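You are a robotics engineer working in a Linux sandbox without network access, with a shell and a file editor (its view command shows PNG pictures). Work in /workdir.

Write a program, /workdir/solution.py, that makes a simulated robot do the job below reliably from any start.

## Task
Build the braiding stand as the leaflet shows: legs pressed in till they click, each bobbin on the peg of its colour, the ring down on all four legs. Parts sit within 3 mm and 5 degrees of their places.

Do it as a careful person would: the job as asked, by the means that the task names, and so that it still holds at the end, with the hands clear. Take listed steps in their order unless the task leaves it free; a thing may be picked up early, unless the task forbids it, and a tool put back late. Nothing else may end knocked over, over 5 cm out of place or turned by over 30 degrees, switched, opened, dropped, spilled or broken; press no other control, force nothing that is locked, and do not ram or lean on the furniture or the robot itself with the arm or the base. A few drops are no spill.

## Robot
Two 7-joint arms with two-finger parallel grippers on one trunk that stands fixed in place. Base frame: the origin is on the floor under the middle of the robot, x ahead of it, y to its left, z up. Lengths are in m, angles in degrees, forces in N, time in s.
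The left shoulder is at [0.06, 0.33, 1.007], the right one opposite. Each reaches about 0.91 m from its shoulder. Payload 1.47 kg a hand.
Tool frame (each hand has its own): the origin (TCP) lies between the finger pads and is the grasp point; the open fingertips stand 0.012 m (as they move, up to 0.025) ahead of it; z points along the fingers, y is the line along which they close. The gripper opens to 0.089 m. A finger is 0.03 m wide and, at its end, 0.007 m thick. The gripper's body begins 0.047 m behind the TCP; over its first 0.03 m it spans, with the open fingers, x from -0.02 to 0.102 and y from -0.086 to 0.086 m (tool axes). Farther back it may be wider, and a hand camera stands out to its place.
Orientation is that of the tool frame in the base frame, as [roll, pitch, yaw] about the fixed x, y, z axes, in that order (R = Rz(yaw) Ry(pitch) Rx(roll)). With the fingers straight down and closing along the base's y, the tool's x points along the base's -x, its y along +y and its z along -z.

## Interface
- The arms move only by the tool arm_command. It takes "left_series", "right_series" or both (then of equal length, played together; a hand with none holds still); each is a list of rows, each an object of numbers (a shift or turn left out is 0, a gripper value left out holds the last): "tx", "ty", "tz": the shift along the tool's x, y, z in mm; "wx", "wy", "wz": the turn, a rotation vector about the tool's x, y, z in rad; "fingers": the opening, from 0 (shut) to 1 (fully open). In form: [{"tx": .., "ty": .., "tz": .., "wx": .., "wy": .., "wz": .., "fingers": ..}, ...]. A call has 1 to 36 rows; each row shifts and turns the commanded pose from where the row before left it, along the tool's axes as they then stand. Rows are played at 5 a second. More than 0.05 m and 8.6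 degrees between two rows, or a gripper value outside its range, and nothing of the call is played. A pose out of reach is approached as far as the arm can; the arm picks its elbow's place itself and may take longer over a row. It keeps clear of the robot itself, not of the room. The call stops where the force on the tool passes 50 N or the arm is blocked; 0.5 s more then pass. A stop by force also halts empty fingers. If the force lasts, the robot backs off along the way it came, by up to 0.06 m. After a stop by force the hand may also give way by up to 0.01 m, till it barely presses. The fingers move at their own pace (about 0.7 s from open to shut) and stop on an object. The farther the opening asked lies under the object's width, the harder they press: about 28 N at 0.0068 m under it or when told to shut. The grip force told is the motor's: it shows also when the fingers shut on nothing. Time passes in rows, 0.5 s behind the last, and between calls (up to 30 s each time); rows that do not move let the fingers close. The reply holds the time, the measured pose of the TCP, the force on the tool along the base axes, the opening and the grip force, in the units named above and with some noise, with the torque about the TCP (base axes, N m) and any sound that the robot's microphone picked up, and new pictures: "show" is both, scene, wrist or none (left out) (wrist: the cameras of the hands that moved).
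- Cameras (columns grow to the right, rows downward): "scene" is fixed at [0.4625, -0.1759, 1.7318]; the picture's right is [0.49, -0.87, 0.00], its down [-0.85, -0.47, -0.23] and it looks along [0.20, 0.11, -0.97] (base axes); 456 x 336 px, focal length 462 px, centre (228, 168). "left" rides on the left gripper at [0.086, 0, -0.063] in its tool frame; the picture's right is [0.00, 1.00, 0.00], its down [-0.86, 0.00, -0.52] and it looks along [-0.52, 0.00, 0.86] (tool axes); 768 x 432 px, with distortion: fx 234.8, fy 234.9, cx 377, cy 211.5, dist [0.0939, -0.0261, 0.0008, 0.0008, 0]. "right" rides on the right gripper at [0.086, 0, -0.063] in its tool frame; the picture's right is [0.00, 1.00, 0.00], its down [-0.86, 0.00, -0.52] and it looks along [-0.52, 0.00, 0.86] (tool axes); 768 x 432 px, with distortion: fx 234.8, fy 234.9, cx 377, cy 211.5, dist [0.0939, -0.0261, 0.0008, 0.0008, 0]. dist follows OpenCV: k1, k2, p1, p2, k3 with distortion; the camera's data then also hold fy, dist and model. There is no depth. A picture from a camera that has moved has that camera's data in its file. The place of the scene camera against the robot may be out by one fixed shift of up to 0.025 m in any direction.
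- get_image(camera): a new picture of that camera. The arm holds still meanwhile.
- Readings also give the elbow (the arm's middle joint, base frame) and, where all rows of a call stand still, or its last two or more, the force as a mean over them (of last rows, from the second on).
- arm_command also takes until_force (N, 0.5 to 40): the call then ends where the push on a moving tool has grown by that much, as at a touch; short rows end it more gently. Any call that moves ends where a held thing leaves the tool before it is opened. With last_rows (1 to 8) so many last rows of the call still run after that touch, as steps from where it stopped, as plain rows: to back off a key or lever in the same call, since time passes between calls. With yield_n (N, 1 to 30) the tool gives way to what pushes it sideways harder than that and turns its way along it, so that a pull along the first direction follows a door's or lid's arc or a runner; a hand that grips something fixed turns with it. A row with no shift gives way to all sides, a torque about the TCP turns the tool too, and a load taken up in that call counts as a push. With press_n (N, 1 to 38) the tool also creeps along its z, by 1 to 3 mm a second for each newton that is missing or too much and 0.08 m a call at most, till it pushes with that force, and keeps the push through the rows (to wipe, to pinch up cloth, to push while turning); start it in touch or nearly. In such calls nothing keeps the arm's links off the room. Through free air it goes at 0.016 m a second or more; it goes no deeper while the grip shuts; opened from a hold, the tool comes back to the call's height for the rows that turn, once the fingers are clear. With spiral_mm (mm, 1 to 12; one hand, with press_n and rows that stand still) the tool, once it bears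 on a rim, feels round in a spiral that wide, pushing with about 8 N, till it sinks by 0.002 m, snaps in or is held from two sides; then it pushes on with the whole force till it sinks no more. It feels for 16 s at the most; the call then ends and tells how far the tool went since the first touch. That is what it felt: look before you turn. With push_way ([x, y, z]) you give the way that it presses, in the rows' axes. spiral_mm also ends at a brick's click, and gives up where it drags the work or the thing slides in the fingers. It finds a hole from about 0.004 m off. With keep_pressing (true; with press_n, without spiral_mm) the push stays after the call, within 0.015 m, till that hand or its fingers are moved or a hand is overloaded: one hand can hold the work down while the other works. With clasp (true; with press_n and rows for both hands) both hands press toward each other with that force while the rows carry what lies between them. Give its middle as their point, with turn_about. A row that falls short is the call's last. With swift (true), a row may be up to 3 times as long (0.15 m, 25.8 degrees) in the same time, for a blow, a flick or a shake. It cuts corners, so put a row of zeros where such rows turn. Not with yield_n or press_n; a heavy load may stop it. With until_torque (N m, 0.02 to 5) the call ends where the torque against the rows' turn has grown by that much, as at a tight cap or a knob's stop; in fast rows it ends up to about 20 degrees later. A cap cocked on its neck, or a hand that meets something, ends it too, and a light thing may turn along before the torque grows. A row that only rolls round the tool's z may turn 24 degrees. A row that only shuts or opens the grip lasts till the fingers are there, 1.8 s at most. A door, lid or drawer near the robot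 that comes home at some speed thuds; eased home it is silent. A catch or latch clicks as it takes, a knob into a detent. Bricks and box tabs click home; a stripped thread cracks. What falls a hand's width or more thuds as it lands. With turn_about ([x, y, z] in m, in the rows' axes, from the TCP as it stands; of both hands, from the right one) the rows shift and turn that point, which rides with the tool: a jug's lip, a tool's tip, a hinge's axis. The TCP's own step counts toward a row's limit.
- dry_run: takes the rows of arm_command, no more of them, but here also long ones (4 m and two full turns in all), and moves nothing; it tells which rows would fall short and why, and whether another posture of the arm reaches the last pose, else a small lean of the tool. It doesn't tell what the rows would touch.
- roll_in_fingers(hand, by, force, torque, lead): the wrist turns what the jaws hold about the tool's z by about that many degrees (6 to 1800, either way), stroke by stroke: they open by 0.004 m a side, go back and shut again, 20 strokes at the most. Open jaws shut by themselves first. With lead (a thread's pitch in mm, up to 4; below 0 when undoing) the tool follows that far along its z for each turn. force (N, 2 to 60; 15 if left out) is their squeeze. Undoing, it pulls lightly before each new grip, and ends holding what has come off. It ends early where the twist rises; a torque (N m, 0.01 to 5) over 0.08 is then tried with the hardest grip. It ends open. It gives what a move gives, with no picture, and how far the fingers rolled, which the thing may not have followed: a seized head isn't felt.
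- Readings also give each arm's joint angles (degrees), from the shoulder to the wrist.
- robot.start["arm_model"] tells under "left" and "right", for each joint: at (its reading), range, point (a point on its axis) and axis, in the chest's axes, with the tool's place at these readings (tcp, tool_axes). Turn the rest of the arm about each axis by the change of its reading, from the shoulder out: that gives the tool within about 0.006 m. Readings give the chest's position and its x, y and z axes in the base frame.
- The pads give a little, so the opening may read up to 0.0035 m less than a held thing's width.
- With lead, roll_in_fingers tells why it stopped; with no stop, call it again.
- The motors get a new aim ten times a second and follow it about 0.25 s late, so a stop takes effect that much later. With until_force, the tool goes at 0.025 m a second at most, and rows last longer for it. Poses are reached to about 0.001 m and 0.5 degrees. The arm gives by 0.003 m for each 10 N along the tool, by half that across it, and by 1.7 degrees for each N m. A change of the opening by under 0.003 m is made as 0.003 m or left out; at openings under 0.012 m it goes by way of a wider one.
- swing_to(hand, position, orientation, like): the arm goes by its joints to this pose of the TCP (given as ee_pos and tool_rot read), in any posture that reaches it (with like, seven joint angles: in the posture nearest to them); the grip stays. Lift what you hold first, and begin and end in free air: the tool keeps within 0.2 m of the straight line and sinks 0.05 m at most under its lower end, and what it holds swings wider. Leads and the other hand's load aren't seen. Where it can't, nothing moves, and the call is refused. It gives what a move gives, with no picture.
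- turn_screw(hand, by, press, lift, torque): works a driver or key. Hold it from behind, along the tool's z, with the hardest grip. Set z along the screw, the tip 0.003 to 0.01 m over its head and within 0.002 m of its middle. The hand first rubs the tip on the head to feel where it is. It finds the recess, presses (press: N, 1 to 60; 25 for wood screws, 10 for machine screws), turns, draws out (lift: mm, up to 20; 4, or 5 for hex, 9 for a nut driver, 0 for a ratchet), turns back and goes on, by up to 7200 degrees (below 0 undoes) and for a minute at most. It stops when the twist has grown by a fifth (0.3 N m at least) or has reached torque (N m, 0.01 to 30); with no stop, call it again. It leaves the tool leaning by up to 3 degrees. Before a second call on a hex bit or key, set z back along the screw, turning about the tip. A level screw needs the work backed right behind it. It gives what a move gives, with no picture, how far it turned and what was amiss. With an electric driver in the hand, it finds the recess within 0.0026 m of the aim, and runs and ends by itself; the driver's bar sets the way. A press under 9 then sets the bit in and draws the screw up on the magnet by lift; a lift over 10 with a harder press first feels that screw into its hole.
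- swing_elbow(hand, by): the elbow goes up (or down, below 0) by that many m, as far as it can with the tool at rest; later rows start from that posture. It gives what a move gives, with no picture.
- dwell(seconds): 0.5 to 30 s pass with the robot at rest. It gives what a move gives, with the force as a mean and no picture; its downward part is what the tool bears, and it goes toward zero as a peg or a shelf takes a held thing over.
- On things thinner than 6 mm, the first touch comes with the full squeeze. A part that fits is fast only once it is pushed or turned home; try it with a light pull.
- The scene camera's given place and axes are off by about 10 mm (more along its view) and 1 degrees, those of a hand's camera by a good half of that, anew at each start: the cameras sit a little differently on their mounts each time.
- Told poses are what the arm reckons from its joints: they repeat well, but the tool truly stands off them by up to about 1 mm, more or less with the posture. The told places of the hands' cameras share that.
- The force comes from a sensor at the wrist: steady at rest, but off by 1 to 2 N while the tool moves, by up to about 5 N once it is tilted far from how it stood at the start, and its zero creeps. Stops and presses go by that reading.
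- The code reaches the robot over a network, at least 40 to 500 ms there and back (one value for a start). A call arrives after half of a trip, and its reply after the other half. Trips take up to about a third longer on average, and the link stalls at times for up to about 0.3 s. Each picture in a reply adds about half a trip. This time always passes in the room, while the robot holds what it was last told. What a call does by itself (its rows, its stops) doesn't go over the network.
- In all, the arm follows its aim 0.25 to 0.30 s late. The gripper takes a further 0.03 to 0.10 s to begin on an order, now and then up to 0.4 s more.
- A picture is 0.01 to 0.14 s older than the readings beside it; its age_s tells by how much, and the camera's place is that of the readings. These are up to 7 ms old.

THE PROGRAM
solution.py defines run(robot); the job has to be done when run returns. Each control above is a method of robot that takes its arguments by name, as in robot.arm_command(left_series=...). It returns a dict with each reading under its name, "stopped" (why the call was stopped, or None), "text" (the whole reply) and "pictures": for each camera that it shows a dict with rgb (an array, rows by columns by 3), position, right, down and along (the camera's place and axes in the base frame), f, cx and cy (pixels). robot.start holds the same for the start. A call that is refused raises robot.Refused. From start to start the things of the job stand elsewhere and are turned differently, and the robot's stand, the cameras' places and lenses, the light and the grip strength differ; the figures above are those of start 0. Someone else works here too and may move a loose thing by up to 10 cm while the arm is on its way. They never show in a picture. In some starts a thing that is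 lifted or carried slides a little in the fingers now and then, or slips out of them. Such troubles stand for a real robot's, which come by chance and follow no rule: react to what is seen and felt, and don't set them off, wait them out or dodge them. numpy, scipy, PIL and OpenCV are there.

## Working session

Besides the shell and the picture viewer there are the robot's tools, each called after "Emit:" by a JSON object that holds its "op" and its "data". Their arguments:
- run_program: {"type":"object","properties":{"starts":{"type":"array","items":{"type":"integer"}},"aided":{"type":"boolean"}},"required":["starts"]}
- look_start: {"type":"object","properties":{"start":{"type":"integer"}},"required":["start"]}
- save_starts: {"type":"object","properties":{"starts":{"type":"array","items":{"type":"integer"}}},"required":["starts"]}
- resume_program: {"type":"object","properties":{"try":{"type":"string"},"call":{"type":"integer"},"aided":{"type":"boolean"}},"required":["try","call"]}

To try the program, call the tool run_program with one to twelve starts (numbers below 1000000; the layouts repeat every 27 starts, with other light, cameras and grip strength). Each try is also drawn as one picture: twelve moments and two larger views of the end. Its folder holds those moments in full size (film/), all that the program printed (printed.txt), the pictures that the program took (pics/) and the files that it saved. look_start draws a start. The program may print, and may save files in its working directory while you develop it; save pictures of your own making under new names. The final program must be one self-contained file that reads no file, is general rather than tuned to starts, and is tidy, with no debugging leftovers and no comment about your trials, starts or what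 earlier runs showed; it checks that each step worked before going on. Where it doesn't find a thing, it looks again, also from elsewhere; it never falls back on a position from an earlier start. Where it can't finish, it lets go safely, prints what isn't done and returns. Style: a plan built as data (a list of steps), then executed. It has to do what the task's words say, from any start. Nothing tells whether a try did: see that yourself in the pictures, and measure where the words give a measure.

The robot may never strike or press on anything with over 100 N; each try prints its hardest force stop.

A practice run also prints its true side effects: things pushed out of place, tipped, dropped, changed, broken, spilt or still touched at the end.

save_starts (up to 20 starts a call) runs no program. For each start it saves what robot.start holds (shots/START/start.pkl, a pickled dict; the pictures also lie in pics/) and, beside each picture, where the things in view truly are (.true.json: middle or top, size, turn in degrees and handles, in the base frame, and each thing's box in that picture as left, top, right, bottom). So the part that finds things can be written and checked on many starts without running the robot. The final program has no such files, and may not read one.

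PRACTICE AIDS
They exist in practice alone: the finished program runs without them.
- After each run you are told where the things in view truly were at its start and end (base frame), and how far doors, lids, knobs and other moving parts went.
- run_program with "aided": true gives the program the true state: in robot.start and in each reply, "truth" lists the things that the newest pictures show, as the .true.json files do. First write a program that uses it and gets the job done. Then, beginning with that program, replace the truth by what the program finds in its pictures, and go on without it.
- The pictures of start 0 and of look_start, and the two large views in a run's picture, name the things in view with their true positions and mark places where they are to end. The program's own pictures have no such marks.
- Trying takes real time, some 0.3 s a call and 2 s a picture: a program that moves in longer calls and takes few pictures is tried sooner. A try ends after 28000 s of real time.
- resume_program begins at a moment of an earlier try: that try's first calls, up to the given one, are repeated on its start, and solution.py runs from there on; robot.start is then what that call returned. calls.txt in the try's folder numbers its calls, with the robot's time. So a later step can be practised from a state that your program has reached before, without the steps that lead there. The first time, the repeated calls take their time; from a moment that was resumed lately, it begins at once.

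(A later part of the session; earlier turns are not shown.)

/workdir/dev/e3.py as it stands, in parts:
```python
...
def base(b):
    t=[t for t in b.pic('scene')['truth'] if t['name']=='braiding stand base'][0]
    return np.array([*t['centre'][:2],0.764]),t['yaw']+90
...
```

View /workdir/v/a.png

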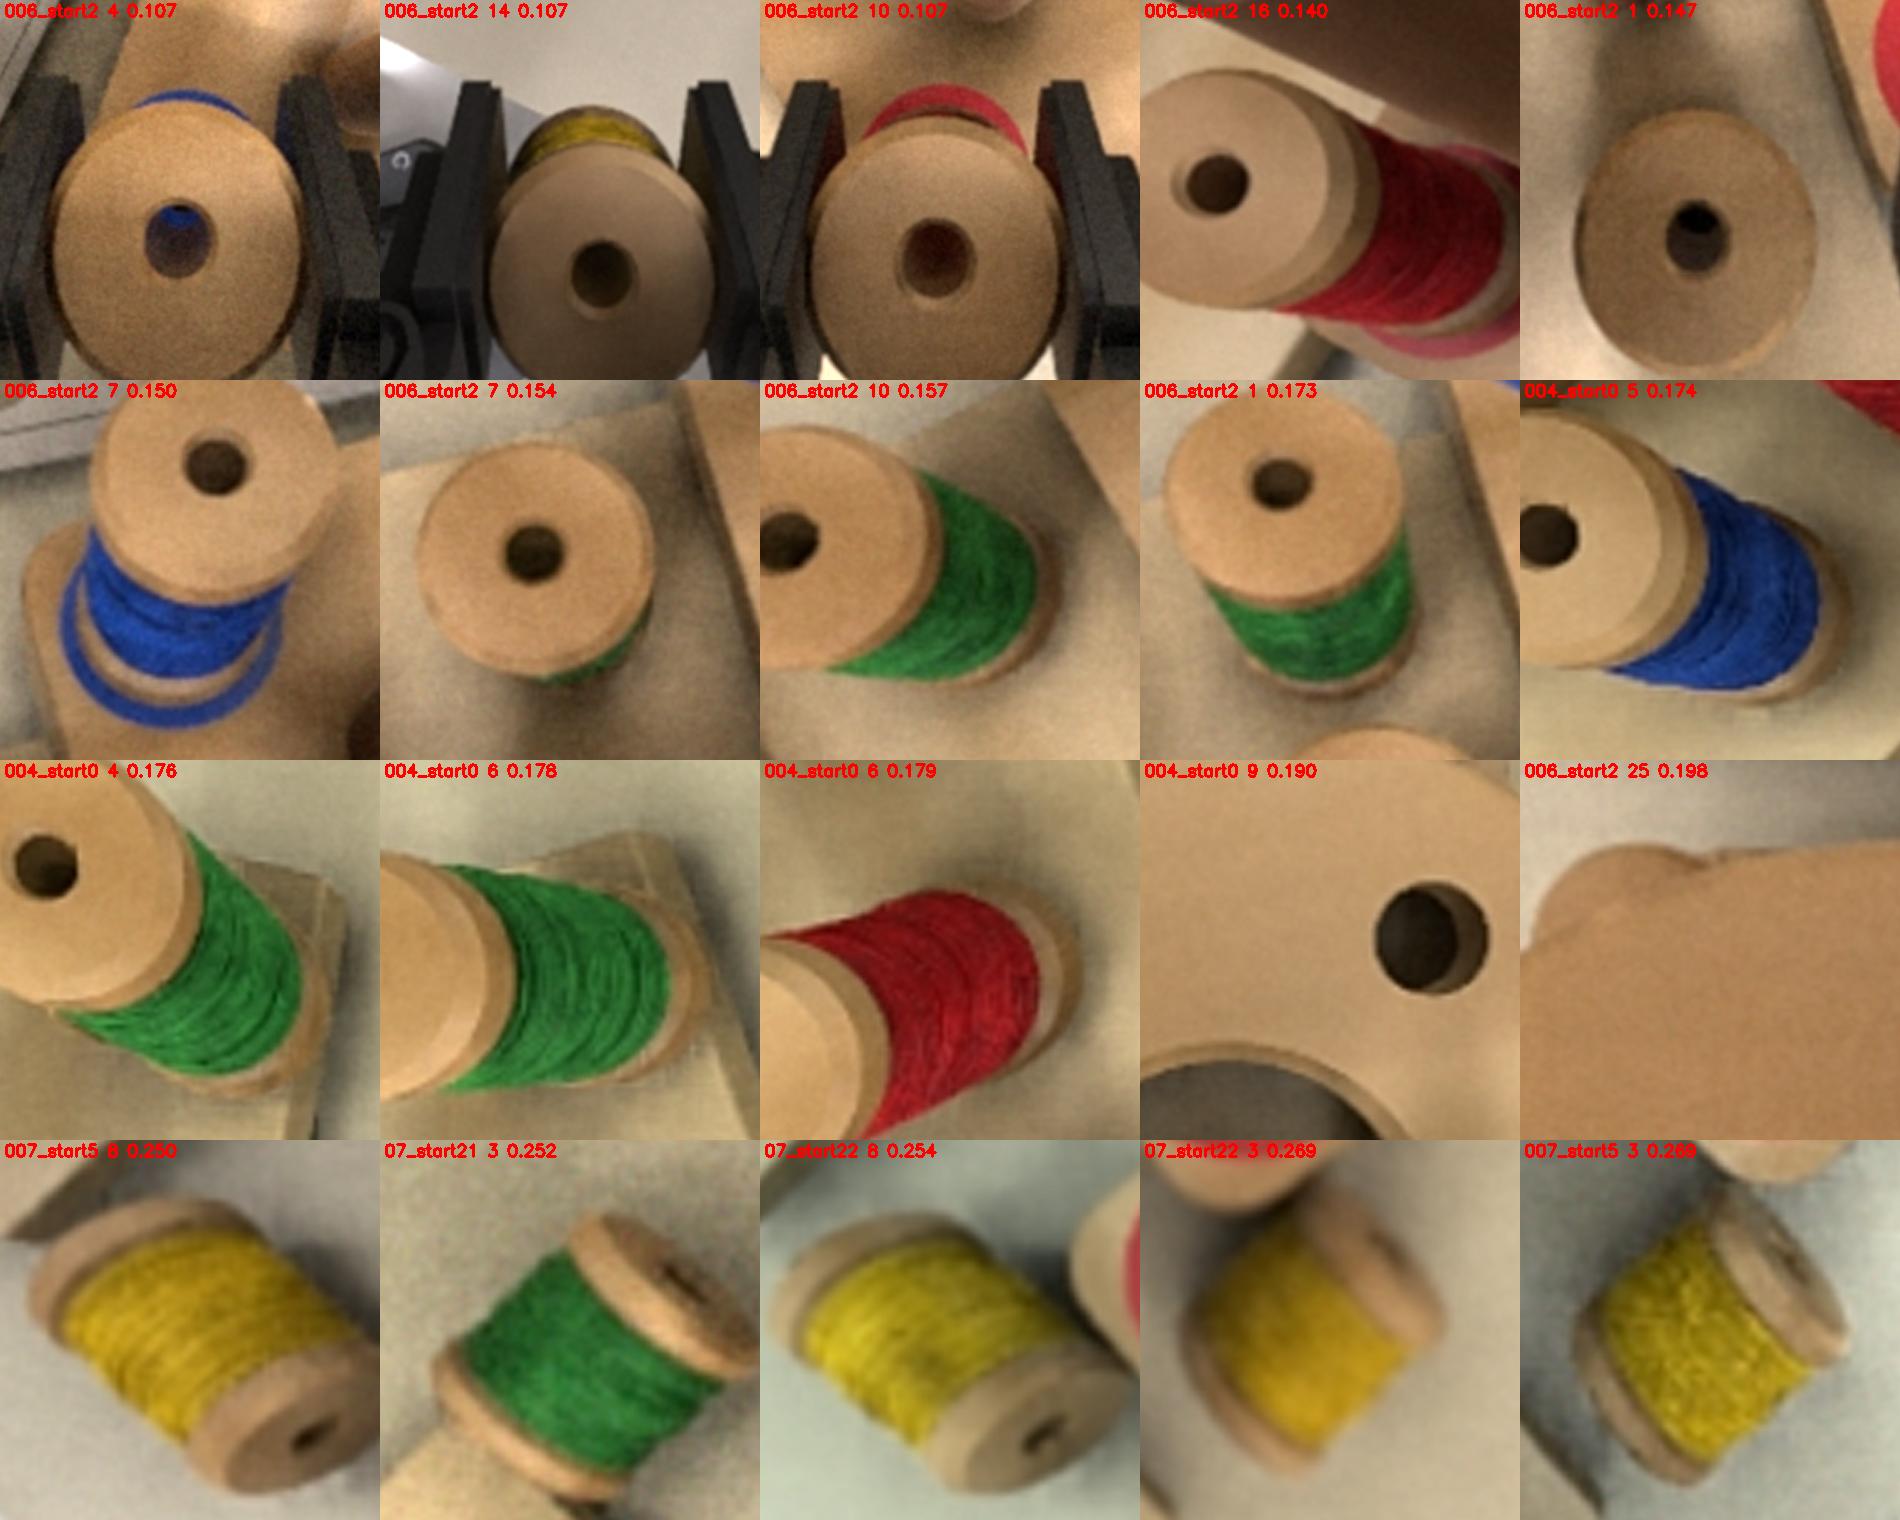

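```bash
cd /workdir/dev; cat e2.py; grep -v "^ *joints" ../runs/005_start2/printed.txt | cut -c1-260 | sed -n 8,40p
```

```text
UP=np.array([0,0,1.])
def things(b,name): 
    return [t for t in b.last['truth'] if t['name']==name]
def basepts(b,h,a):
    t=[t for t in b.pic('scene')['truth'] if t['name']=='braiding stand base'][0]
    R=rotv([0,0,np.radians(t['yaw']+90)])
    return {k:np.array([*t['centre'][:2],0.764])+R@[k[0]*a,k[1]*a,0] for k in [(1,-1),(1,1),(-1,-1),(-1,1)]}
def run(robot):
    b=B(robot)
    legs=sorted([t['centre'] for t in things(b,'stand leg')])
    b.swing('right',[0.45,-0.35,1.0],tool_rot(5,30),[0,0,0,100,0,60,0])
    b.swing('left',[0.50,0.2,1.0],tool_rot(-15,40),[15,0,0,100,0,60,0])
    h='left'
    for i,(leg,k,off) in enumerate(zip(legs,[(1,-1),(1,1),(-1,-1),(-1,1)],[0,0.0015,0.003,0])):
        print('=== leg',i)
        R=tool_rot(-15,40); g=np.array([leg[0],leg[1],0.84])-0.005*R[:,2]
        b.move(h,g+0.08*UP-0.02*R[:,2],R,fingers=0.6); b.pic(h,'pre')
        b.move(h,g-0.03*R[:,2],R); b.move(h,g,R,step=0.015)
        b.grip(h,0); b.pic(h,'gripped')
        b.by(h,0.02*UP,step=0.005,tag='pull')
        b.by(h,0.04*UP,tag='lift'); b.pic(h,'lifted')
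        hole=basepts(b,h,0.0389)[k]+[0,off,0]
        R=tool_rot(-35,40); g=hole+(0.84-0.755)*UP-0.005*R[:,2]
        b.move(h,g+0.06*UP,R); 
        hole=basepts(b,h,0.0389)[k]+[0,off,0]; g=hole+(0.84-0.755)*UP-0.005*R[:,2]
        b.move(h,g+0.005*UP,R); b.move(h,g+0.005*UP,R); b.pic(h,'over')
        print('target z at rim',g)
        b.move(h,g-0.02*UP,R,step=0.003,until_force=5,tag='touch')
        way=list(map(float,R.T@-UP))
        if off>0.002:
            b.note(robot.arm_command(left_series=[{}]*5,press_n=30,spiral_mm=5,push_way=way)); b.brief(h,'spiral')
        else:
            b.note(robot.arm_command(left_series=[{}]*10,press_n=15,push_way=way)); b.brief(h,'press15')
            b.note(robot.arm_command(left_series=[{}]*10,press_n=30,push_way=way)); b.brief(h,'press30')
        b.note(robot.arm_command(left_series=[{}]*10,press_n=38,push_way=way)); b.brief(h,'press38')
        b.pic(h,'pressed')
        b.grip(h,0.05); b.by(h,0.07*UP-0.02*R[:,2]); r=b.pic(h,'after')
        print([t for t in r['truth'] if t['name'] in('stand leg','braiding stand base')])
    b.move(h,[0.55,0.1,0.95],tool_rot(-60,70)); b.pic(h,'side')
    b.move(h,[0.55,0.15,0.98],tool_rot(0,45)); 
    b.move('right',[0.5,-0.12,1.02],tool_rot(90,100)); 
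    for w in [0.089,0.05,0.022]:
        b.grip(h,w); b.pic('right','hand')
    b.move(h,[0.55,0.15,0.98],tool_rot(90,0)); 
    for w in [0.089,0.05,0.022]:
        b.grip(h,w); b.pic('right','hand')
    b.save()
pull t 13.0 left [0.5696, 0.1564, 0.865] [-179.9, -39.9, -14.9] F [0.2, -0.6, -1.0] M [0.05, -0.05, 0.05] o 0.0216 27.7 stop None []
lift t 14.0 left [0.57, 0.1568, 0.9046] [-179.9, -39.9, -14.8] F [0.2, -0.7, -0.8] M [0.07, -0.03, 0.06] o 0.0216 27.7 stop None []
 t 17.1 left [0.7268, -0.1308, 0.9151] [179.7, -40.3, -35.1] F [0.5, -0.8, -0.6] M [0.06, 0.01, 0.03] o 0.0216 28.1 stop None []
 t 18.2 left [0.7276, -0.1285, 0.8564] [-179.8, -40.1, -34.9] F [0.5, -1.0, -1.0] M [0.07, -0.01, 0.05] o 0.0216 27.7 stop None []
 t 19.0 left [0.7275, -0.1293, 0.8578] [179.8, -39.6, -35.2] F [0.5, -0.9, -1.0] M [0.06, 0.0, 0.05] o 0.0216 28.6 stop None []
target z at rim [ 0.7279 -0.1295  0.8528]
touch t 21.3 left [0.7281, -0.1298, 0.846] [-179.9, -40.2, -34.9] F [0.8, -1.1, -0.4] M [0.01, -0.02, 0.03] o 0.0216 28.1 stop stopped in row 8 (left hand): the force on the tool changed by as much as was asked; the commanded pose now lies on the row's line, a
press15 t 23.9 left [0.7282, -0.13, 0.8447] [-179.8, -40.7, -35.1] F [-8.9, 5.2, 15.2] M [0.12, 0.12, 0.02] o 0.0216 28.1 stop None ['heard: snap']
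press30 t 26.5 left [0.7325, -0.1333, 0.8269] [-179.9, -41.9, -35.0] F [-2.9, 0.7, 22.8] M [-0.04, 0.05, 0.04] o 0.0212 28.4 stop None []
press38 t 29.7 left [0.7336, -0.1338, 0.8111] [-180.0, -42.1, -35.0] F [0.2, -0.8, 0.9] M [0.02, 0.0, 0.02] o 0.0212 27.6 stop stopped in row 10 (left hand): the arm was blocked; the commanded pose is now the measured one ['stops so far: 1', 'stopped in row 10
grip t 31.4 left [0.7335, -0.1337, 0.8112] [-179.9, -42.2, -35.0] F [0.2, -0.5, -0.1] M [0.03, -0.02, 0.04] o 0.05 0.1 stop None ['stops so far: 1']
 t 32.8 left [0.7241, -0.127, 0.8962] [180.0, -42.2, -35.0] F [0.1, -0.5, -0.8] M [0.01, -0.06, 0.04] o 0.05 0.0 stop None ['stops so far: 1']
[{'name': 'braiding stand base', 'centre': [0.686, -0.099, 0.763], 'size': [0.2, 0.2, 0.046], 'yaw': -81.0, 'tilt': 0, 'foot_top_z': [0.74, 0.786]}, {'name': 'stand leg', 'centre': [0.731, -0.132, 0.807], 'size': [0.022, 0.022, 0.117], 'yaw': -114.0, 'tilt': 0
=== leg 1
 t 35.8 left [0.6142, 0.1597, 0.9392] [179.9, -40.1, -14.9] F [0.7, -0.8, -0.2] M [0.08, 0.04, 0.05] o 0.0528 0.0 stop None ['stops so far: 1']
 t 37.3 left [0.6102, 0.1623, 0.868] [-179.4, -39.7, -15.3] F [0.5, -0.6, -0.6] M [0.05, 0.01, 0.04] o 0.0528 0.0 stop None ['stops so far: 1']
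 t 38.6 left [0.6277, 0.1571, 0.8433] [180.0, -40.3, -14.9] F [0.5, -0.3, -0.5] M [0.03, 0.0, 0.02] o 0.0528 0.0 stop None ['stops so far: 1']
grip t 39.8 left [0.6276, 0.1568, 0.8435] [180.0, -40.3, -14.9] F [0.5, -0.4, -0.5] M [0.04, -0.02, 0.03] o 0.0216 27.9 stop None ['stops so far: 1']
pull t 41.6 left [0.627, 0.1567, 0.8634] [179.9, -40.3, -14.9] F [0.3, -0.9, -0.9] M [0.09, -0.04, 0.07] o 0.0216 28.0 stop None ['stops so far: 1']
lift t 42.7 left [0.6271, 0.1568, 0.9023] [179.9, -40.2, -15.0] F [0.3, -0.7, -0.9] M [0.06, -0.01, 0.05] o 0.0216 28.0 stop None ['stops so far: 1']
 t 45.1 left [0.717, -0.0502, 0.9147] [179.9, -39.9, -34.9] F [0.7, -0.6, -0.5] M [0.05, 0.03, 0.03] o 0.0216 28.4 stop None ['stops so far: 1']
 t 46.4 left [0.7153, -0.0517, 0.8578] [179.8, -40.0, -34.7] F [0.5, -0.8, -1.2] M [0.03, -0.03, 0.03] o 0.0216 27.6 stop None ['stops so far: 1']
 t 47.2 left [0.715, -0.0518, 0.8577] [179.8, -40.0, -34.7] F [0.5, -0.8, -1.1] M [0.04, -0.02, 0.04] o 0.0216 27.8 stop None ['stops so far: 1']
target z at rim [ 0.7157 -0.0512  0.8528]
touch t 49.0 left [0.7157, -0.0514, 0.8503] [179.9, -40.0, -35.3] F [0.6, -0.5, -1.4] M [0.0, -0.03, 0.01] o 0.0216 28.3 stop stopped in row 5 (left hand): the force on the tool changed by as much as was asked; the commanded pose now lies on the row's line, as
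press15 t 51.6 left [0.7168, -0.0528, 0.837] [-179.9, -40.9, -35.5] F [-2.7, -0.4, 14.8] M [0.0, 0.11, 0.03] o 0.0216 28.2 stop None ['stops so far: 1']
press30 t 54.3 left [0.7196, -0.0548, 0.8177] [-179.8, -41.8, -35.7] F [-3.4, -1.3, 23.3] M [-0.05, 0.06, 0.0] o 0.0216 27.8 stop None ['heard: snap', 'stops so far: 1']
press38 t 56.9 left [0.7205, -0.0558, 0.7971] [-179.9, -41.9, -35.5] F [-9.6, 0.6, 37.8] M [0.17, 0.4, 0.08] o 0.0212 27.6 stop None ['stops so far: 1']
grip t 59.1 left [0.7204, -0.0557, 0.7974] [-179.9, -41.9, -35.4] F [-0.4, -0.7, 0.2] M [0.05, -0.07, 0.08] o 0.05 0.1 stop None ['stops so far: 1']
 t 60.5 left [0.7074, -0.0447, 0.846] [-180.0, -40.1, -35.4] F [0.3, -0.6, -0.9] M [0.02, -0.04, 0.04] o 0.05 0.0 stop None ['stops so far: 1']
[{'name': 'braiding stand base', 'centre': [0.687, -0.099, 0.763], 'size': [0.2, 0.2, 0.046], 'yaw': -81.0, 'tilt': 0, 'foot_top_z': [0.74, 0.786]}, {'name': 'stand leg', 'centre': [0.731, -0.132, 0.807], 'size': [0.022, 0.022, 0.117], 'yaw': -114.0, 'tilt': 0
=== leg 2
 t 63.0 left [0.6725, 0.1596, 0.9395] [179.8, -39.8, -14.8] F [0.3, -0.6, -0.6] M [0.06, -0.02, 0.05] o 0.0528 0.0 stop None ['stops so far: 1']
```

```bash
cd /workdir/dev; python3 - <<'E'
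import pickle
L=pickle.load(open('../runs/005_start2/log.pkl','rb'))
print([(i,t,c) for i,(t,c,r) in enumerate(L)])
r=L[1][2]; print(r.keys()); print({k:(v if k!='rgb' else v.shape) for k,v in r['pictures']['left'].items()}); print(r['text']); print(r['taken'])
L=pickle.load(open('../runs/006_start2/log.pkl','rb'))
print([(i,t,c) for i,(t,c,r) in enumerate(L)])
E
```

```text
[(0, 'pre', 'left'), (1, 'gripped', 'left'), (2, 'lifted', 'left'), (3, '', 'scene'), (4, '', 'scene'), (5, 'over', 'left'), (6, 'pressed', 'left'), (7, 'after', 'left'), (8, 'pre', 'left'), (9, 'gripped', 'left'), (10, 'lifted', 'left'), (11, '', 'scene'), (12, '', 'scene'), (13, 'over', 'left'), (14, 'pressed', 'left'), (15, 'after', 'left'), (16, 'pre', 'left'), (17, 'gripped', 'left'), (18, 'lifted', 'left'), (19, '', 'scene'), (20, '', 'scene'), (21, 'over', 'left'), (22, 'pressed', 'left'), (23, 'after', 'left'), (24, 'pre', 'left'), (25, 'gripped', 'left'), (26, 'lifted', 'left'), (27, '', 'scene'), (28, '', 'scene'), (29, 'over', 'left'), (30, 'pressed', 'left'), (31, 'after', 'left'), (32, 'side', 'left'), (33, 'hand', 'right'), (34, 'hand', 'right'), (35, 'hand', 'right'), (36, 'hand', 'right'), (37, 'hand', 'right'), (38, 'hand', 'right')]
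dict_keys(['stopped', 'text', 'taken', 'truth', 'pictures'])
{'position': array([0.5938, 0.1494, 0.948 ]), 'right': array([-0.2561, -0.9666, -0.0012]), 'down': array([-0.955 ,  0.2533, -0.1544]), 'along': array([ 0.1495, -0.0384, -0.9881]), 'f': 234.8, 'cx': 377.0, 'cy': 211.5, 'fy': 234.9, 'dist': array([ 0.0939, -0.0261,  0.0008,  0.0008,  0.    ]), 'model': 'radial', 'age_s': 0.089, 'rgb': (432, 768, 3)}
taken

[(0, 'pre', 'left'), (1, 'pre', 'left'), (2, 'held', 'left'), (3, '', 'scene'), (4, 'after', 'left'), (5, 'after', 'left'), (6, 'pre', 'left'), (7, 'pre', 'left'), (8, 'held', 'left'), (9, '', 'scene'), (10, 'after', 'left'), (11, 'after', 'left'), (12, 'pre', 'right'), (13, 'pre', 'right'), (14, 'held', 'right'), (15, '', 'scene'), (16, 'after', 'right'), (17, 'after', 'right'), (18, 'ringpre', 'right'), (19, 'ringpre', 'right'), (20, 'after', 'right'), (21, '', 'scene'), (22, 'ringside', 'right'), (23, 'after', 'right'), (24, 'after', 'right'), (25, 'after', 'right'), (26, 'after', 'right')]
```

```bash
mkdir -p /workdir/src; cd /workdir/src; cat > a_shapes.py <<'E'
"""Builds the braiding stand: four legs, then four bobbins, then the ring.

The hand cameras are first calibrated on the base. Every part is found by fitting a model of
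its shape to the pictures, and is looked at again before it is taken and before it is put in.
Grips and paths are chosen against the same models. Lengths are in m, forces in N, and poses
are 4 x 4 matrices in the base frame.
"""
import itertools
from dataclasses import dataclass

import cv2
import numpy as np
from scipy.ndimage import gaussian_filter1d
from scipy.spatial.transform import Rotation

UP = np.array([0.0, 0.0, 1.0])
RANDOM = np.random.default_rng(0)


# ---------------------------------------------------------------------------------- geometry

def turned(vector):
    """The rotation matrix of a rotation vector."""
    return Rotation.from_rotvec(vector).as_matrix()


def pose_of(position=(0, 0, 0), rotation=np.eye(3)):
    """One pose, or a stack of them."""
    position, rotation = np.asarray(position, float), np.asarray(rotation, float)
    pose = np.zeros(np.broadcast_shapes(position.shape[:-1], rotation.shape[:-2]) + (4, 4))
    pose[..., :3, :3], pose[..., :3, 3], pose[..., 3, 3] = rotation, position, 1
    return pose


def inverse(pose):
    return np.linalg.inv(pose)


def placed(pose, points):
    """Points given in a frame, seen from outside that frame."""
    return points @ pose[..., :3, :3].swapaxes(-1, -2) + pose[..., None, :3, 3]


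def shifted(pose, by):
    moved = pose.copy()
    moved[..., :3, 3] += by
    return moved


def nudged(pose, step):
    """A pose shifted by step[:3] and turned about its own origin by step[3:]."""
    return pose_of(pose[..., :3, 3] + step[..., :3], turned(step[..., 3:]) @ pose[..., :3, :3])


def gap(pose, target):
    """The step that nudges a pose onto a target."""
    twist = Rotation.from_matrix(target[:3, :3] @ pose[:3, :3].T).as_rotvec()
    return np.r_[target[:3, 3] - pose[:3, 3], twist]


def length(vectors):
    return np.sqrt(np.einsum('...i,...i', vectors, vectors))


def unit(vectors):
    return vectors / np.maximum(length(vectors), 1e-9)[..., None]


def tilt_of(pose):
    """Degrees between a part's axis and the vertical, whichever end is up."""
    return np.degrees(np.arccos(np.minimum(np.abs(pose[..., 2, 2]), 1)))


def levelled(pose):
    """The nearest pose whose axis is vertical."""
    axis = pose[:3, 2] * np.sign(pose[2, 2] or 1)
    twist = unit(np.cross(axis, UP)) * np.radians(tilt_of(pose))
    return nudged(pose, np.r_[0, 0, 0, twist])


def yawed(degrees):
    return turned(np.multiply.outer(np.radians(degrees), UP))


# ------------------------------------------------------------------------------------ shapes

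TABLE, WOOD, WALNUT, RED, GREEN, BLUE, YELLOW, HOLE, PRINT = range(9)
COLOURS = {'green': GREEN, 'blue': BLUE, 'yellow': YELLOW, 'red': RED}


@dataclass
class Solid:
    """A cylinder along z, or a box, in the frame of its part."""
    paint: int
    centre: np.ndarray
    half: np.ndarray
    round: bool
    bore: float = 0.0
    outlined: bool = True

    def distance(self, points):
        offset = np.abs(points - self.centre)
        beyond = offset - self.half
        if self.round:
            radius = np.hypot(offset[..., 0], offset[..., 1])
            radial = radius - self.half[0]
            if self.bore:
                radial = np.maximum(radial, self.bore - radius)
            beyond = np.stack([radial, beyond[..., 2]], -1)
        return length(np.maximum(beyond, 0)) + np.minimum(beyond.max(-1), 0)

    def entry(self, eye, rays):
        """How many ray lengths from the eye each ray meets the solid; inf for a miss."""
        eye = eye - self.centre
        rays = np.where(np.abs(rays) < 1e-9, 1e-9, rays)
        near = (-np.sign(rays) * self.half - eye) / rays
        far = (np.sign(rays) * self.half - eye) / rays
        near, far = near.max(-1), far.min(-1)
        if self.round:
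            square = (rays[..., :2] ** 2).sum(-1)
            middle = -(rays[..., :2] @ eye[:2]) / square
            miss = eye[:2] @ eye[:2] - square * middle ** 2
            spread = np.sqrt(np.maximum(self.half[0] ** 2 - miss, 0) / square)
            near, far = np.maximum(near, middle - spread), np.minimum(far, middle + spread)
            if self.bore:
                spread = np.sqrt(np.maximum(self.bore ** 2 - miss, 0) / square)
                near = np.where(np.abs(near - middle) < spread, middle + spread, near)
        return np.where((near < far) & (near > 0), near, np.inf)

    def border(self, fractions):
        """Points around the middle of the side wall, and the wall's normals there."""
        if self.round:
            normals = yawed(360 * fractions)[:, :, 0]
            return self.centre + normals * self.half[0], normals
        side, along = np.divmod(4 * fractions, 1)
        axes = yawed(90 * side)
        spots = axes[:, :, 0] + axes[:, :, 1] * (1.7 * along[:, None] - 0.85)
        return self.centre + spots * self.half, axes[:, :, 0]

    def skin(self, count):
        """Random points on the wall and both ends, their normals and the area of each."""
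        wall, normals = self.border(RANDOM.random(count))
        wall = wall + np.outer(RANDOM.uniform(-1, 1, count), self.half * UP)
        flat = RANDOM.uniform(-1, 1, (count, 3)) * self.half * [1, 1, 0] + self.centre
        flat = flat[self.distance(flat) <= 0]
        ends = np.outer(RANDOM.choice([-1, 1], len(flat)), UP)
        girth = (np.pi if self.round else 4) * (self.half[0] + self.half[1])
        areas = np.r_[np.full(count, girth * 2 * self.half[2]),
                      np.full(len(flat), 8 * self.half[0] * self.half[1])]
        return np.vstack([wall, flat + ends * self.half]), np.vstack([normals, ends]), areas

    def outline(self, eye):
        """Points of the silhouette seen from the eye, with tangents and outward directions."""
        count = int(np.clip(self.half[0] * 2400, 20, 80))
        wall, normals = self.border((np.arange(count) + 0.5) / count)
        wall_seen = ((eye - wall) * normals).sum(1) > 0
        pieces = []
        for end in (-1, 1):
            keep = wall_seen != (end * (eye[2] - self.centre[2]) > self.half[2])
            pieces.append((wall[keep] + end * self.half * UP, np.cross(UP, normals[keep]), normals[keep]))
        x, y, _ = eye - self.centre
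        if self.round and self.half[2] > 0.005 and np.hypot(x, y) > 1.3 * self.half[0]:
            heights = np.arange(0.002 - self.half[2], self.half[2] - 0.001, 0.003)
            for side in (-1, 1):
                angle = np.arctan2(y, x) + side * np.arccos(self.half[0] / np.hypot(x, y))
                normal = np.tile([np.cos(angle), np.sin(angle), 0], (len(heights), 1))
                line = self.centre + normal * self.half[0] + np.outer(heights, UP)
                pieces.append((line, 0 * normal + UP, normal))
        return [np.vstack(column) for column in zip(*pieces)]


def cylinder(paint, radius, bottom, top, at=(0, 0), **options):
    bottom, top = sorted((bottom, top))
    return Solid(paint, np.array([*at, (bottom + top) / 2]),
                 np.array([radius, radius, (top - bottom) / 2]), True, **options)


def box(paint, size, bottom, top, at=(0, 0), **options):
    return Solid(paint, np.array([*at, (bottom + top) / 2]),
                 np.array([*size, top - bottom]) / 2, False, **options)


def spot(paint, radius, height, at=(0, 0)):
    """A round mark on a face: a coloured disc or the mouth of a hole."""
    return cylinder(paint, radius, height - 0.0001, height + 0.0001, at)


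class Shape:
    """What a kind of part looks like (solids) and what the hand must keep clear of (hull)."""

    def __init__(self, solids, hull, keys=(), flat=False):
        self.solids, self.hull, self.keys, self.flat = solids, hull, keys, flat
        self.radius = max(length(np.abs(solid.centre) + solid.half) for solid in solids)
        columns = []
        for solid in solids:
            points, normals, areas = solid.skin(1000)
            bare = np.ones(len(points), bool) if not flat else normals[:, 2] > -0.5
            for other in solids:
                bare &= other.distance(points + 0.00005 * normals) > 0
            weight = 8 if solid.paint == HOLE else 4 if solid.paint in keys else 1
            columns.append((points[bare], normals[bare], np.full(bare.sum(), solid.paint), weight * areas[bare]))
        points, normals, paints, weights = (np.concatenate(column) for column in zip(*columns))
        drawn = np.searchsorted(np.cumsum(weights), (np.arange(160) + 0.5) / 160 * weights.sum())
        self.points, self.normals, self.paints = points[drawn], normals[drawn], paints[drawn]


CORNERS = [np.array(corner) for corner in [(1, -1), (1, 1), (-1, -1), (-1, 1)]]
HOLES = [0.0389 * corner for corner in CORNERS]
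PEGS = {name: 0.074 * corner for name, corner in zip(COLOURS, CORNERS)}
BASE_TOP, PEG_TOP = 0.024, 0.046
LEG_RADIUS, LEG_END, LEG_SHOULDER = 0.011, 0.0585, 0.0425
BOBBIN_RADIUS, BOBBIN_END = 0.018, 0.02
RING_RADIUS, RING_BORE, RING_FACE = 0.08, 0.029, 0.009
LEG_SEAT, BOBBIN_SEAT, RING_SEAT = 0.067, 0.044, 0.118
REST_TOP, RAIL_OFFSET = 0.027, 0.036


def base_shape():
    plate = box(WOOD, (0.2, 0.2), 0, BASE_TOP)
    pegs = [cylinder(WOOD, 0.004, BASE_TOP, PEG_TOP, at, outlined=False) for at in PEGS.values()]
    marks = [spot(COLOURS[name], 0.0215, BASE_TOP, at) for name, at in PEGS.items()]
    marks += [spot(HOLE, 0.008, BASE_TOP, at) for at in HOLES]
    return Shape([plate, *pegs, *marks], [plate, *pegs], tuple(COLOURS.values()), flat=True)


def board_shape():
    solids = [box(WOOD, (0.244, 0.136), 0, 0.011), box(WOOD, (0.236, 0.036), 0, 0.031, (0, RAIL_OFFSET))]
    pins = [cylinder(WOOD, 0.004, 0.011, 0.025, (x, -0.034)) for x in (-0.087, -0.029, 0.029, 0.087)]
    return Shape(solids, solids + pins, (WOOD,), flat=True)


def rest_shape():
    plate = box(WOOD, (0.17, 0.17), 0, 0.011)
    rails = [box(WOOD, (0.15, 0.014), 0, REST_TOP, (0, y)) for y in (-0.058, 0.058)]
    rails += [box(WOOD, (0.014, 0.15), 0, REST_TOP, (x, 0)) for x in (-0.058, 0.058)]
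    return Shape([plate], [plate, *rails], flat=True)


def leaflet_shape():
    sheet = [box(PRINT, (0.33, 0.44), -0.004, 0, (0.165, 0))]
    return Shape(sheet, sheet, flat=True)


def leg_shape():
    solids = [cylinder(WALNUT, LEG_RADIUS, -LEG_SHOULDER, LEG_SHOULDER)]
    solids += [cylinder(WALNUT, 0.008, end * LEG_SHOULDER, end * LEG_END) for end in (-1, 1)]
    return Shape(solids, [cylinder(WALNUT, LEG_RADIUS, -LEG_END, LEG_END)], (WALNUT,))


def bobbin_shape(paint):
    solids = [cylinder(paint, 0.016, -0.014, 0.014)]
    for end in (-1, 1):
        solids += [cylinder(WOOD, BOBBIN_RADIUS, end * 0.014, end * 0.018),
                   cylinder(WOOD, 0.016, end * 0.018, end * BOBBIN_END, outlined=False),
                   spot(HOLE, 0.0045, end * BOBBIN_END)]
    return Shape(solids, [cylinder(WOOD, BOBBIN_RADIUS, -BOBBIN_END, BOBBIN_END)], (paint,))


def ring_shape():
    body = cylinder(WOOD, RING_RADIUS, -RING_FACE, RING_FACE, bore=RING_BORE)
    holes = [spot(HOLE, 0.0081, end * RING_FACE, at) for at in HOLES for end in (-1, 1)]
    return Shape([body, *holes], [body], (HOLE,))


class Thing:
    """A part in the room. Its pose is None while it is not known where it is."""

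    def __init__(self, name, kind, shape):
        self.name, self.kind, self.shape = name, kind, shape
        self.pose = None
        self.since = 0

    def distance(self, points):
        local = placed(inverse(self.pose), points)
        return np.min([solid.distance(local) for solid in self.shape.hull], 0)

    def entry(self, eye, rays):
        """The distance to this thing along each ray, and the paint met there."""
        local = inverse(self.pose)
        eye, rays = placed(local, eye[None])[0], rays @ local[:3, :3].T
        entries = np.array([solid.entry(eye, rays) for solid in self.shape.solids])
        return entries.min(0), np.array([solid.paint for solid in self.shape.solids])[entries.argmin(0)]


def hand_balls(opening):
    """Balls (x, y, z, radius) in the tool frame that cover fingers, gripper, camera and wrist."""
    half = 500 * opening
    out = np.sqrt(55 ** 2 - (half - 9) ** 2) - 42
    balls = [(92, 0, -73, 22), (70, 0, -92, 16), (50, 0, -108, 16), (0, 0, -90, 31),
             (0, 0, -165, 42), (0, 0, -205, 47), (0, 0, -247, 55), (0, 0, -290, 55)]
    for side in (-1, 1):
        for z, radius in ((9, 3.8), (3, 4), (-4, 4.7), (-12, 5.4), (-21, 6)):
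            balls += [(x, side * (half + radius), out + z, radius) for x in np.linspace(radius - 15.8, 15.8 - radius, 4)]
        root, knuckle = np.array([half + 12, out - 30]), np.array([42 + 0.75 * half, 1.5 * out - 61.5])
        for y, z in (root, (root + knuckle) / 2, knuckle, (knuckle + [35, -100]) / 2):
            balls.append((0, side * y, z, 12))
        balls += [(x, side * y, -58, 13) for x in (-11, 11) for y in (11, 33)]
        balls += [(0, side * 22, -90, 31), (0, side * 16, -125, 38)]
        balls += [(-47, side * 7, z, 16) for z in (-86, -101)]
    return np.array(balls) / 1000
E
cat > b_vision.py <<'E'


# ---------------------------------------------------------------------------------- pictures

# Tint of each paint as (log red/green, log blue/green) less the table's, and its spread.
TINTS = {TABLE: ((0, 0), 0.06), WOOD: ((0.2, -0.24), 0.08), WALNUT: ((0.42, -0.2), 0.09),
         RED: ((1.1, 0.2), 0.25), GREEN: ((-0.7, -0.35), 0.2), BLUE: ((-0.6, 0.8), 0.25),
         YELLOW: ((0.1, -1.1), 0.2)}


def sample(image, pixels):
    pixels = pixels.astype(np.float32)
    return cv2.remap(image, pixels[..., 0], pixels[..., 1], cv2.INTER_LINEAR, borderMode=cv2.BORDER_REPLICATE)


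@dataclass
class Camera:
    """What is learnt about a hand's camera: how it sits on its mount and how it tints the table."""
    mount: np.ndarray
    tint: np.ndarray = None


class View:
    """One picture, freed of distortion, with a map for each paint of how well the pixels match it."""

    def __init__(self, picture, camera, tool, opening, number):
        self.camera, self.number = camera, number
        axes = np.column_stack([picture['right'], picture['down'], picture['along']])
        self.told = pose_of(picture['position'], Rotation.from_matrix(axes).as_matrix())
        self.focal, self.middle = picture['f'], np.array([picture['cx'], picture['cy']])
        self.size = np.array(picture['rgb'].shape[1::-1])
        lens = np.array([[self.focal, 0, self.middle[0]], [0, picture['fy'], self.middle[1]], [0, 0, 1]])
        pinhole = lens.copy()
        pinhole[1, 1] = self.focal
        x, y = cv2.initUndistortRectifyMap(lens, np.array(picture['dist']), None, pinhole, self.size.tolist(), cv2.CV_32F)
        self.rgb = cv2.remap(picture['rgb'], x, y, cv2.INTER_CUBIC, borderMode=cv2.BORDER_REPLICATE).astype(np.float32)
        self.inside = (np.minimum(x, y) > 3) & (x < self.size[0] - 4) & (y < self.size[1] - 4)
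        balls = hand_balls(opening)
        balls = balls[(balls[:, 2] > -0.07) & (balls[:, 0] < 0.03)]
        self.fingers = Thing('fingers', 'hand', None), placed(tool, balls[:, :3]), balls[:, 3] + 0.0015
        self.matches = self.match_paints()

    @property
    def pose(self):
        return self.told @ self.camera.mount

    @property
    def eye(self):
        return self.pose[:3, 3]

    def project(self, points):
        """Pixels of points, their depths, and whether they fall within the picture."""
        local = placed(inverse(self.pose), points)
        depth = np.maximum(local[..., 2], 0.01)
        pixels = local[..., :2] * (self.focal / depth)[..., None] + self.middle
        held = np.clip(pixels, 0, self.size - 1).astype(int)
        return pixels, depth, self.inside[held[..., 1], held[..., 0]] & (depth > 0.02)

    def rays(self, pixels):
        """Rays through pixels, of unit depth."""
        plane = (pixels - self.middle) / self.focal
        return np.concatenate([plane, np.ones_like(plane[..., :1])], -1) @ self.pose[:3, :3].T

    def match_paints(self):
        logs = np.log(cv2.GaussianBlur(self.rgb, (0, 0), 1.0).clip(0) + 4)
        tints = logs[..., [0, 2]] - logs[..., [1]]
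        self.tints = tints
        if self.camera.tint is None:
            return None
        tints = tints - self.camera.tint
        matches = np.zeros((PRINT + 1, *tints.shape[:2]), np.float32)
        for paint, (tint, spread) in TINTS.items():
            matches[paint] = np.exp(-0.5 * ((tints - np.float32(tint)) ** 2).sum(-1) / spread ** 2) * (0.1 / spread)
        matches /= matches.sum(0) + 0.01
        light = logs.mean(-1)
        closed = cv2.morphologyEx(light, cv2.MORPH_CLOSE, np.ones((41, 41), np.uint8))
        matches[HOLE] = np.clip((closed - light - 0.1) / 0.35, 0, 1)
        matches[PRINT] = 1
        return matches
E
cat > ../dev/data.py <<'E'
import pickle,glob,numpy as np,sys,os
sys.path.insert(0,'/workdir/dev')
os.system('cat /workdir/src/[a-z]_*.py > /workdir/dev/sol.py')
from sol import *
import sol
np.set_printoptions(precision=4,suppress=True,linewidth=170)
_s=pickle.load(open('/workdir/shots/0/start.pkl','rb'))
def campose(p): return pose_of(p['position'],Rotation.from_matrix(np.column_stack([p['right'],p['down'],p['along']])).as_matrix())
MOUNT=inverse(pose_of(_s['left_ee_pos'],Rotation.from_euler('xyz',_s['left_tool_rot'],degrees=True).as_matrix()))@campose(_s['pictures']['left'])
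def toolpose(p): return campose(p)@inverse(MOUNT)
SURVEYS=[1,5,6,12,13,17,18,19,21,22,23,24]
def log(name): return pickle.load(open(f'/workdir/runs/{name}/log.pkl','rb'))
def truth(L):
    out={}
    for t,c,r in L:
        for th in r['truth']: out[(th['name'],tuple(th['centre']))]=th
    return list(out.values())
E
cd ../dev; cat > t1.py <<'E'
from data import *
for s in SURVEYS:
    L=log(f'007_start{s}'); T=truth(L)
    b=[t for t in T if t['name']=='braiding stand base'][0]; B=pose_of([*b['centre'][:2],0.74],yawed(b['yaw']+90))
    legs=[t['centre'] for t in T if t['name']=='stand leg']
    print('start',s)
    for cam in ['left','right']:
        rows=[]
        for t,c,r in L:
            if c!=cam: continue
            p=r['pictures'][c]; v=View(p,Camera(np.eye(4)),toolpose(p),0.0887,0)
            def med(X):
                uv,d,ok=v.project(X); 
                if ok.sum()==0: return np.full(3,np.nan)
                uv=uv[ok].astype(int); return np.r_[np.median(v.tints[uv[:,1],uv[:,0]],0),np.median(v.rgb[uv[:,1],uv[:,0],1])]
            g=np.random.uniform(-1,1,(200,3))
            row=[med(placed(B,g*[0.015,0.15,0]+[0.125,0,0])),med(placed(B,g*[0.05,0.05,0]+[0,0,0.024]))]
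            row+=[med(placed(B,g*[0.013,0.013,0]+[*PEGS[n],0.024])) for n in ['red','green','blue','yellow']]
            row.append(med(np.vstack([np.array(l)+g*[0.003,0.003,0.035] for l in legs])))
            rows.append(row)
        rows=np.array(rows); tab=np.nanmedian(rows[:,0,:2],0)
        m=np.nanmedian(rows[:,1:,:2]-tab,0)
        print(' ',cam[0],tab.round(2),np.nanstd(rows[:,0,:2],0).round(2),'|',' '.join('%5.2f,%5.2f'%tuple(x) for x in m),'| G',np.nanmedian(rows[:,[0,1,6],2],0).round())
E
python3 t1.py
```

```text
start 1
  l [ 0.08 -0.16] [0.04 0.04] |  0.14,-0.17  0.96, 0.17 -0.39,-0.24 -0.26, 0.67  0.12,-0.36  0.30,-0.24 | G [133. 134.  36.]
  r [ 0.04 -0.15] [0.   0.01] |  0.15,-0.21  0.98, 0.12 -0.61,-0.45 -0.43, 0.78  0.12,-1.00  0.33,-0.28 | G [157. 147.  48.]
start 5
  l [-0.01 -0.12] [0. 0.] |  0.15,-0.18  1.01, 0.19 -0.57,-0.44 -0.23, 0.62  0.11,-0.90  0.30,-0.21 | G [104. 107.  26.]
  r [ 0.05 -0.14] [0. 0.] |  0.16,-0.20  1.01, 0.14 -0.64,-0.48 -0.43, 0.80  0.11,-0.91  0.36,-0.32 | G [100. 111.  26.]
start 6
  l [ 0.07 -0.16] [0. 0.] |  0.15,-0.19  0.89, 0.12 -0.58,-0.45 -0.27, 0.66  0.12,-0.83  0.21,-0.14 | G [115. 132.  40.]
  r [ 0.06 -0.16] [0.   0.01] |  0.16,-0.20  0.96, 0.09 -0.71,-0.48 -0.33, 0.75  0.11,-1.05  0.28,-0.23 | G [ 85. 101.  30.]
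start 12
  l [ 0.05 -0.16] [0.01 0.01] |  0.14,-0.18  1.08, 0.21 -0.70,-0.42 -0.45, 0.79  0.10,-0.95  0.28,-0.18 | G [128. 139.  43.]
  r [ 0.06 -0.13] [0.01 0.01] |  0.15,-0.19  1.12, 0.20 -0.70,-0.43 -0.44, 0.80  0.11,-0.99  0.32,-0.26 | G [126. 136.  38.]
start 13
  l [ 0.13 -0.22] [0.   0.01] |  0.15,-0.18  0.92, 0.16 -0.40,-0.40 -0.37, 0.76  0.11,-0.80  0.29,-0.23 | G [120. 128.  46.]
  r [ 0.1  -0.22] [0.   0.01] |  0.15,-0.18  0.98, 0.15 -0.68,-0.45 -0.39, 0.79  0.11,-0.95  0.33,-0.29 | G [114. 128.  36.]
start 17
  l [ 0.07 -0.21] [0. 0.] |  0.15,-0.20  1.11, 0.22 -0.72,-0.45 -0.48, 0.81  0.11,-1.10  0.30,-0.25 | G [144. 141.  50.]
  r [ 0.07 -0.2 ] [0.   0.01] |  0.15,-0.20  1.10, 0.20 -0.70,-0.43 -0.46, 0.81  0.10,-0.98  0.32,-0.27 | G [133. 143.  52.]
start 18
  l [ 0.09 -0.24] [0.03 0.04] |  0.17,-0.20  0.97, 0.19 -0.64,-0.42 -0.44, 0.77  0.12,-0.98  0.26,-0.22 | G [116. 122.  39.]
  r [ 0.11 -0.25] [0. 0.] |  0.18,-0.21  1.02, 0.18 -0.66,-0.49 -0.49, 0.82  0.12,-0.97  0.34,-0.34 | G [94. 96. 28.]
start 19
  l [ 0.01 -0.15] [0. 0.] |  0.16,-0.17  1.04, 0.22 -0.62,-0.38 -0.40, 0.75  0.12,-1.01  0.28,-0.16 | G [ 96. 110.  30.]
  r [ 0.05 -0.17] [0. 0.] |  0.17,-0.20  1.06, 0.18 -0.69,-0.48 -0.43, 0.77  0.12,-1.05  0.33,-0.30 | G [108. 119.  30.]
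start 21
  l [ 0.08 -0.21] [0. 0.] |  0.16,-0.18  0.98, 0.17 -0.42,-0.38 -0.21, 0.62  0.12,-0.87  0.24,-0.20 | G [107. 106.  38.]
  r [ 0.12 -0.23] [0. 0.] |  0.17,-0.20  0.82, 0.02 -0.59,-0.46 -0.08, 0.50  0.12,-1.06  0.38,-0.37 | G [66. 64. 16.]
start 22
  l [ 0.09 -0.2 ] [0. 0.] |  0.16,-0.18  0.74, 0.08 -0.06,-0.38 -0.08, 0.49  0.12,-0.64  0.29,-0.25 | G [126. 125.  32.]
  r [-0.03 -0.14] [0. 0.] |  0.17,-0.21  1.11, 0.21 -0.44,-0.44 -0.25, 0.64  0.13,-0.99  0.30,-0.26 | G [113. 105.  28.]
start 23
  l [ 0.   -0.15] [0.   0.01] |  0.14,-0.19  1.04, 0.22 -0.63,-0.40 -0.40, 0.75  0.11,-0.99  0.29,-0.21 | G [130. 140.  46.]
  r [ 0.05 -0.19] [0.01 0.03] |  0.15,-0.20  0.93, 0.17 -0.66,-0.41 -0.43, 0.78  0.11,-0.92  0.33,-0.29 | G [133. 142.  40.]
start 24
  l [ 0.14 -0.26] [0.03 0.02] |  0.17,-0.19  1.01, 0.17 -0.62,-0.42 -0.33, 0.72  0.13,-0.97  0.23,-0.21 | G [109. 110.  40.]
  r [ 0.08 -0.2 ] [0. 0.] |  0.17,-0.20  1.08, 0.23 -0.67,-0.40 -0.48, 0.81  0.12,-1.05  0.33,-0.28 | G [100. 106.  38.]
```

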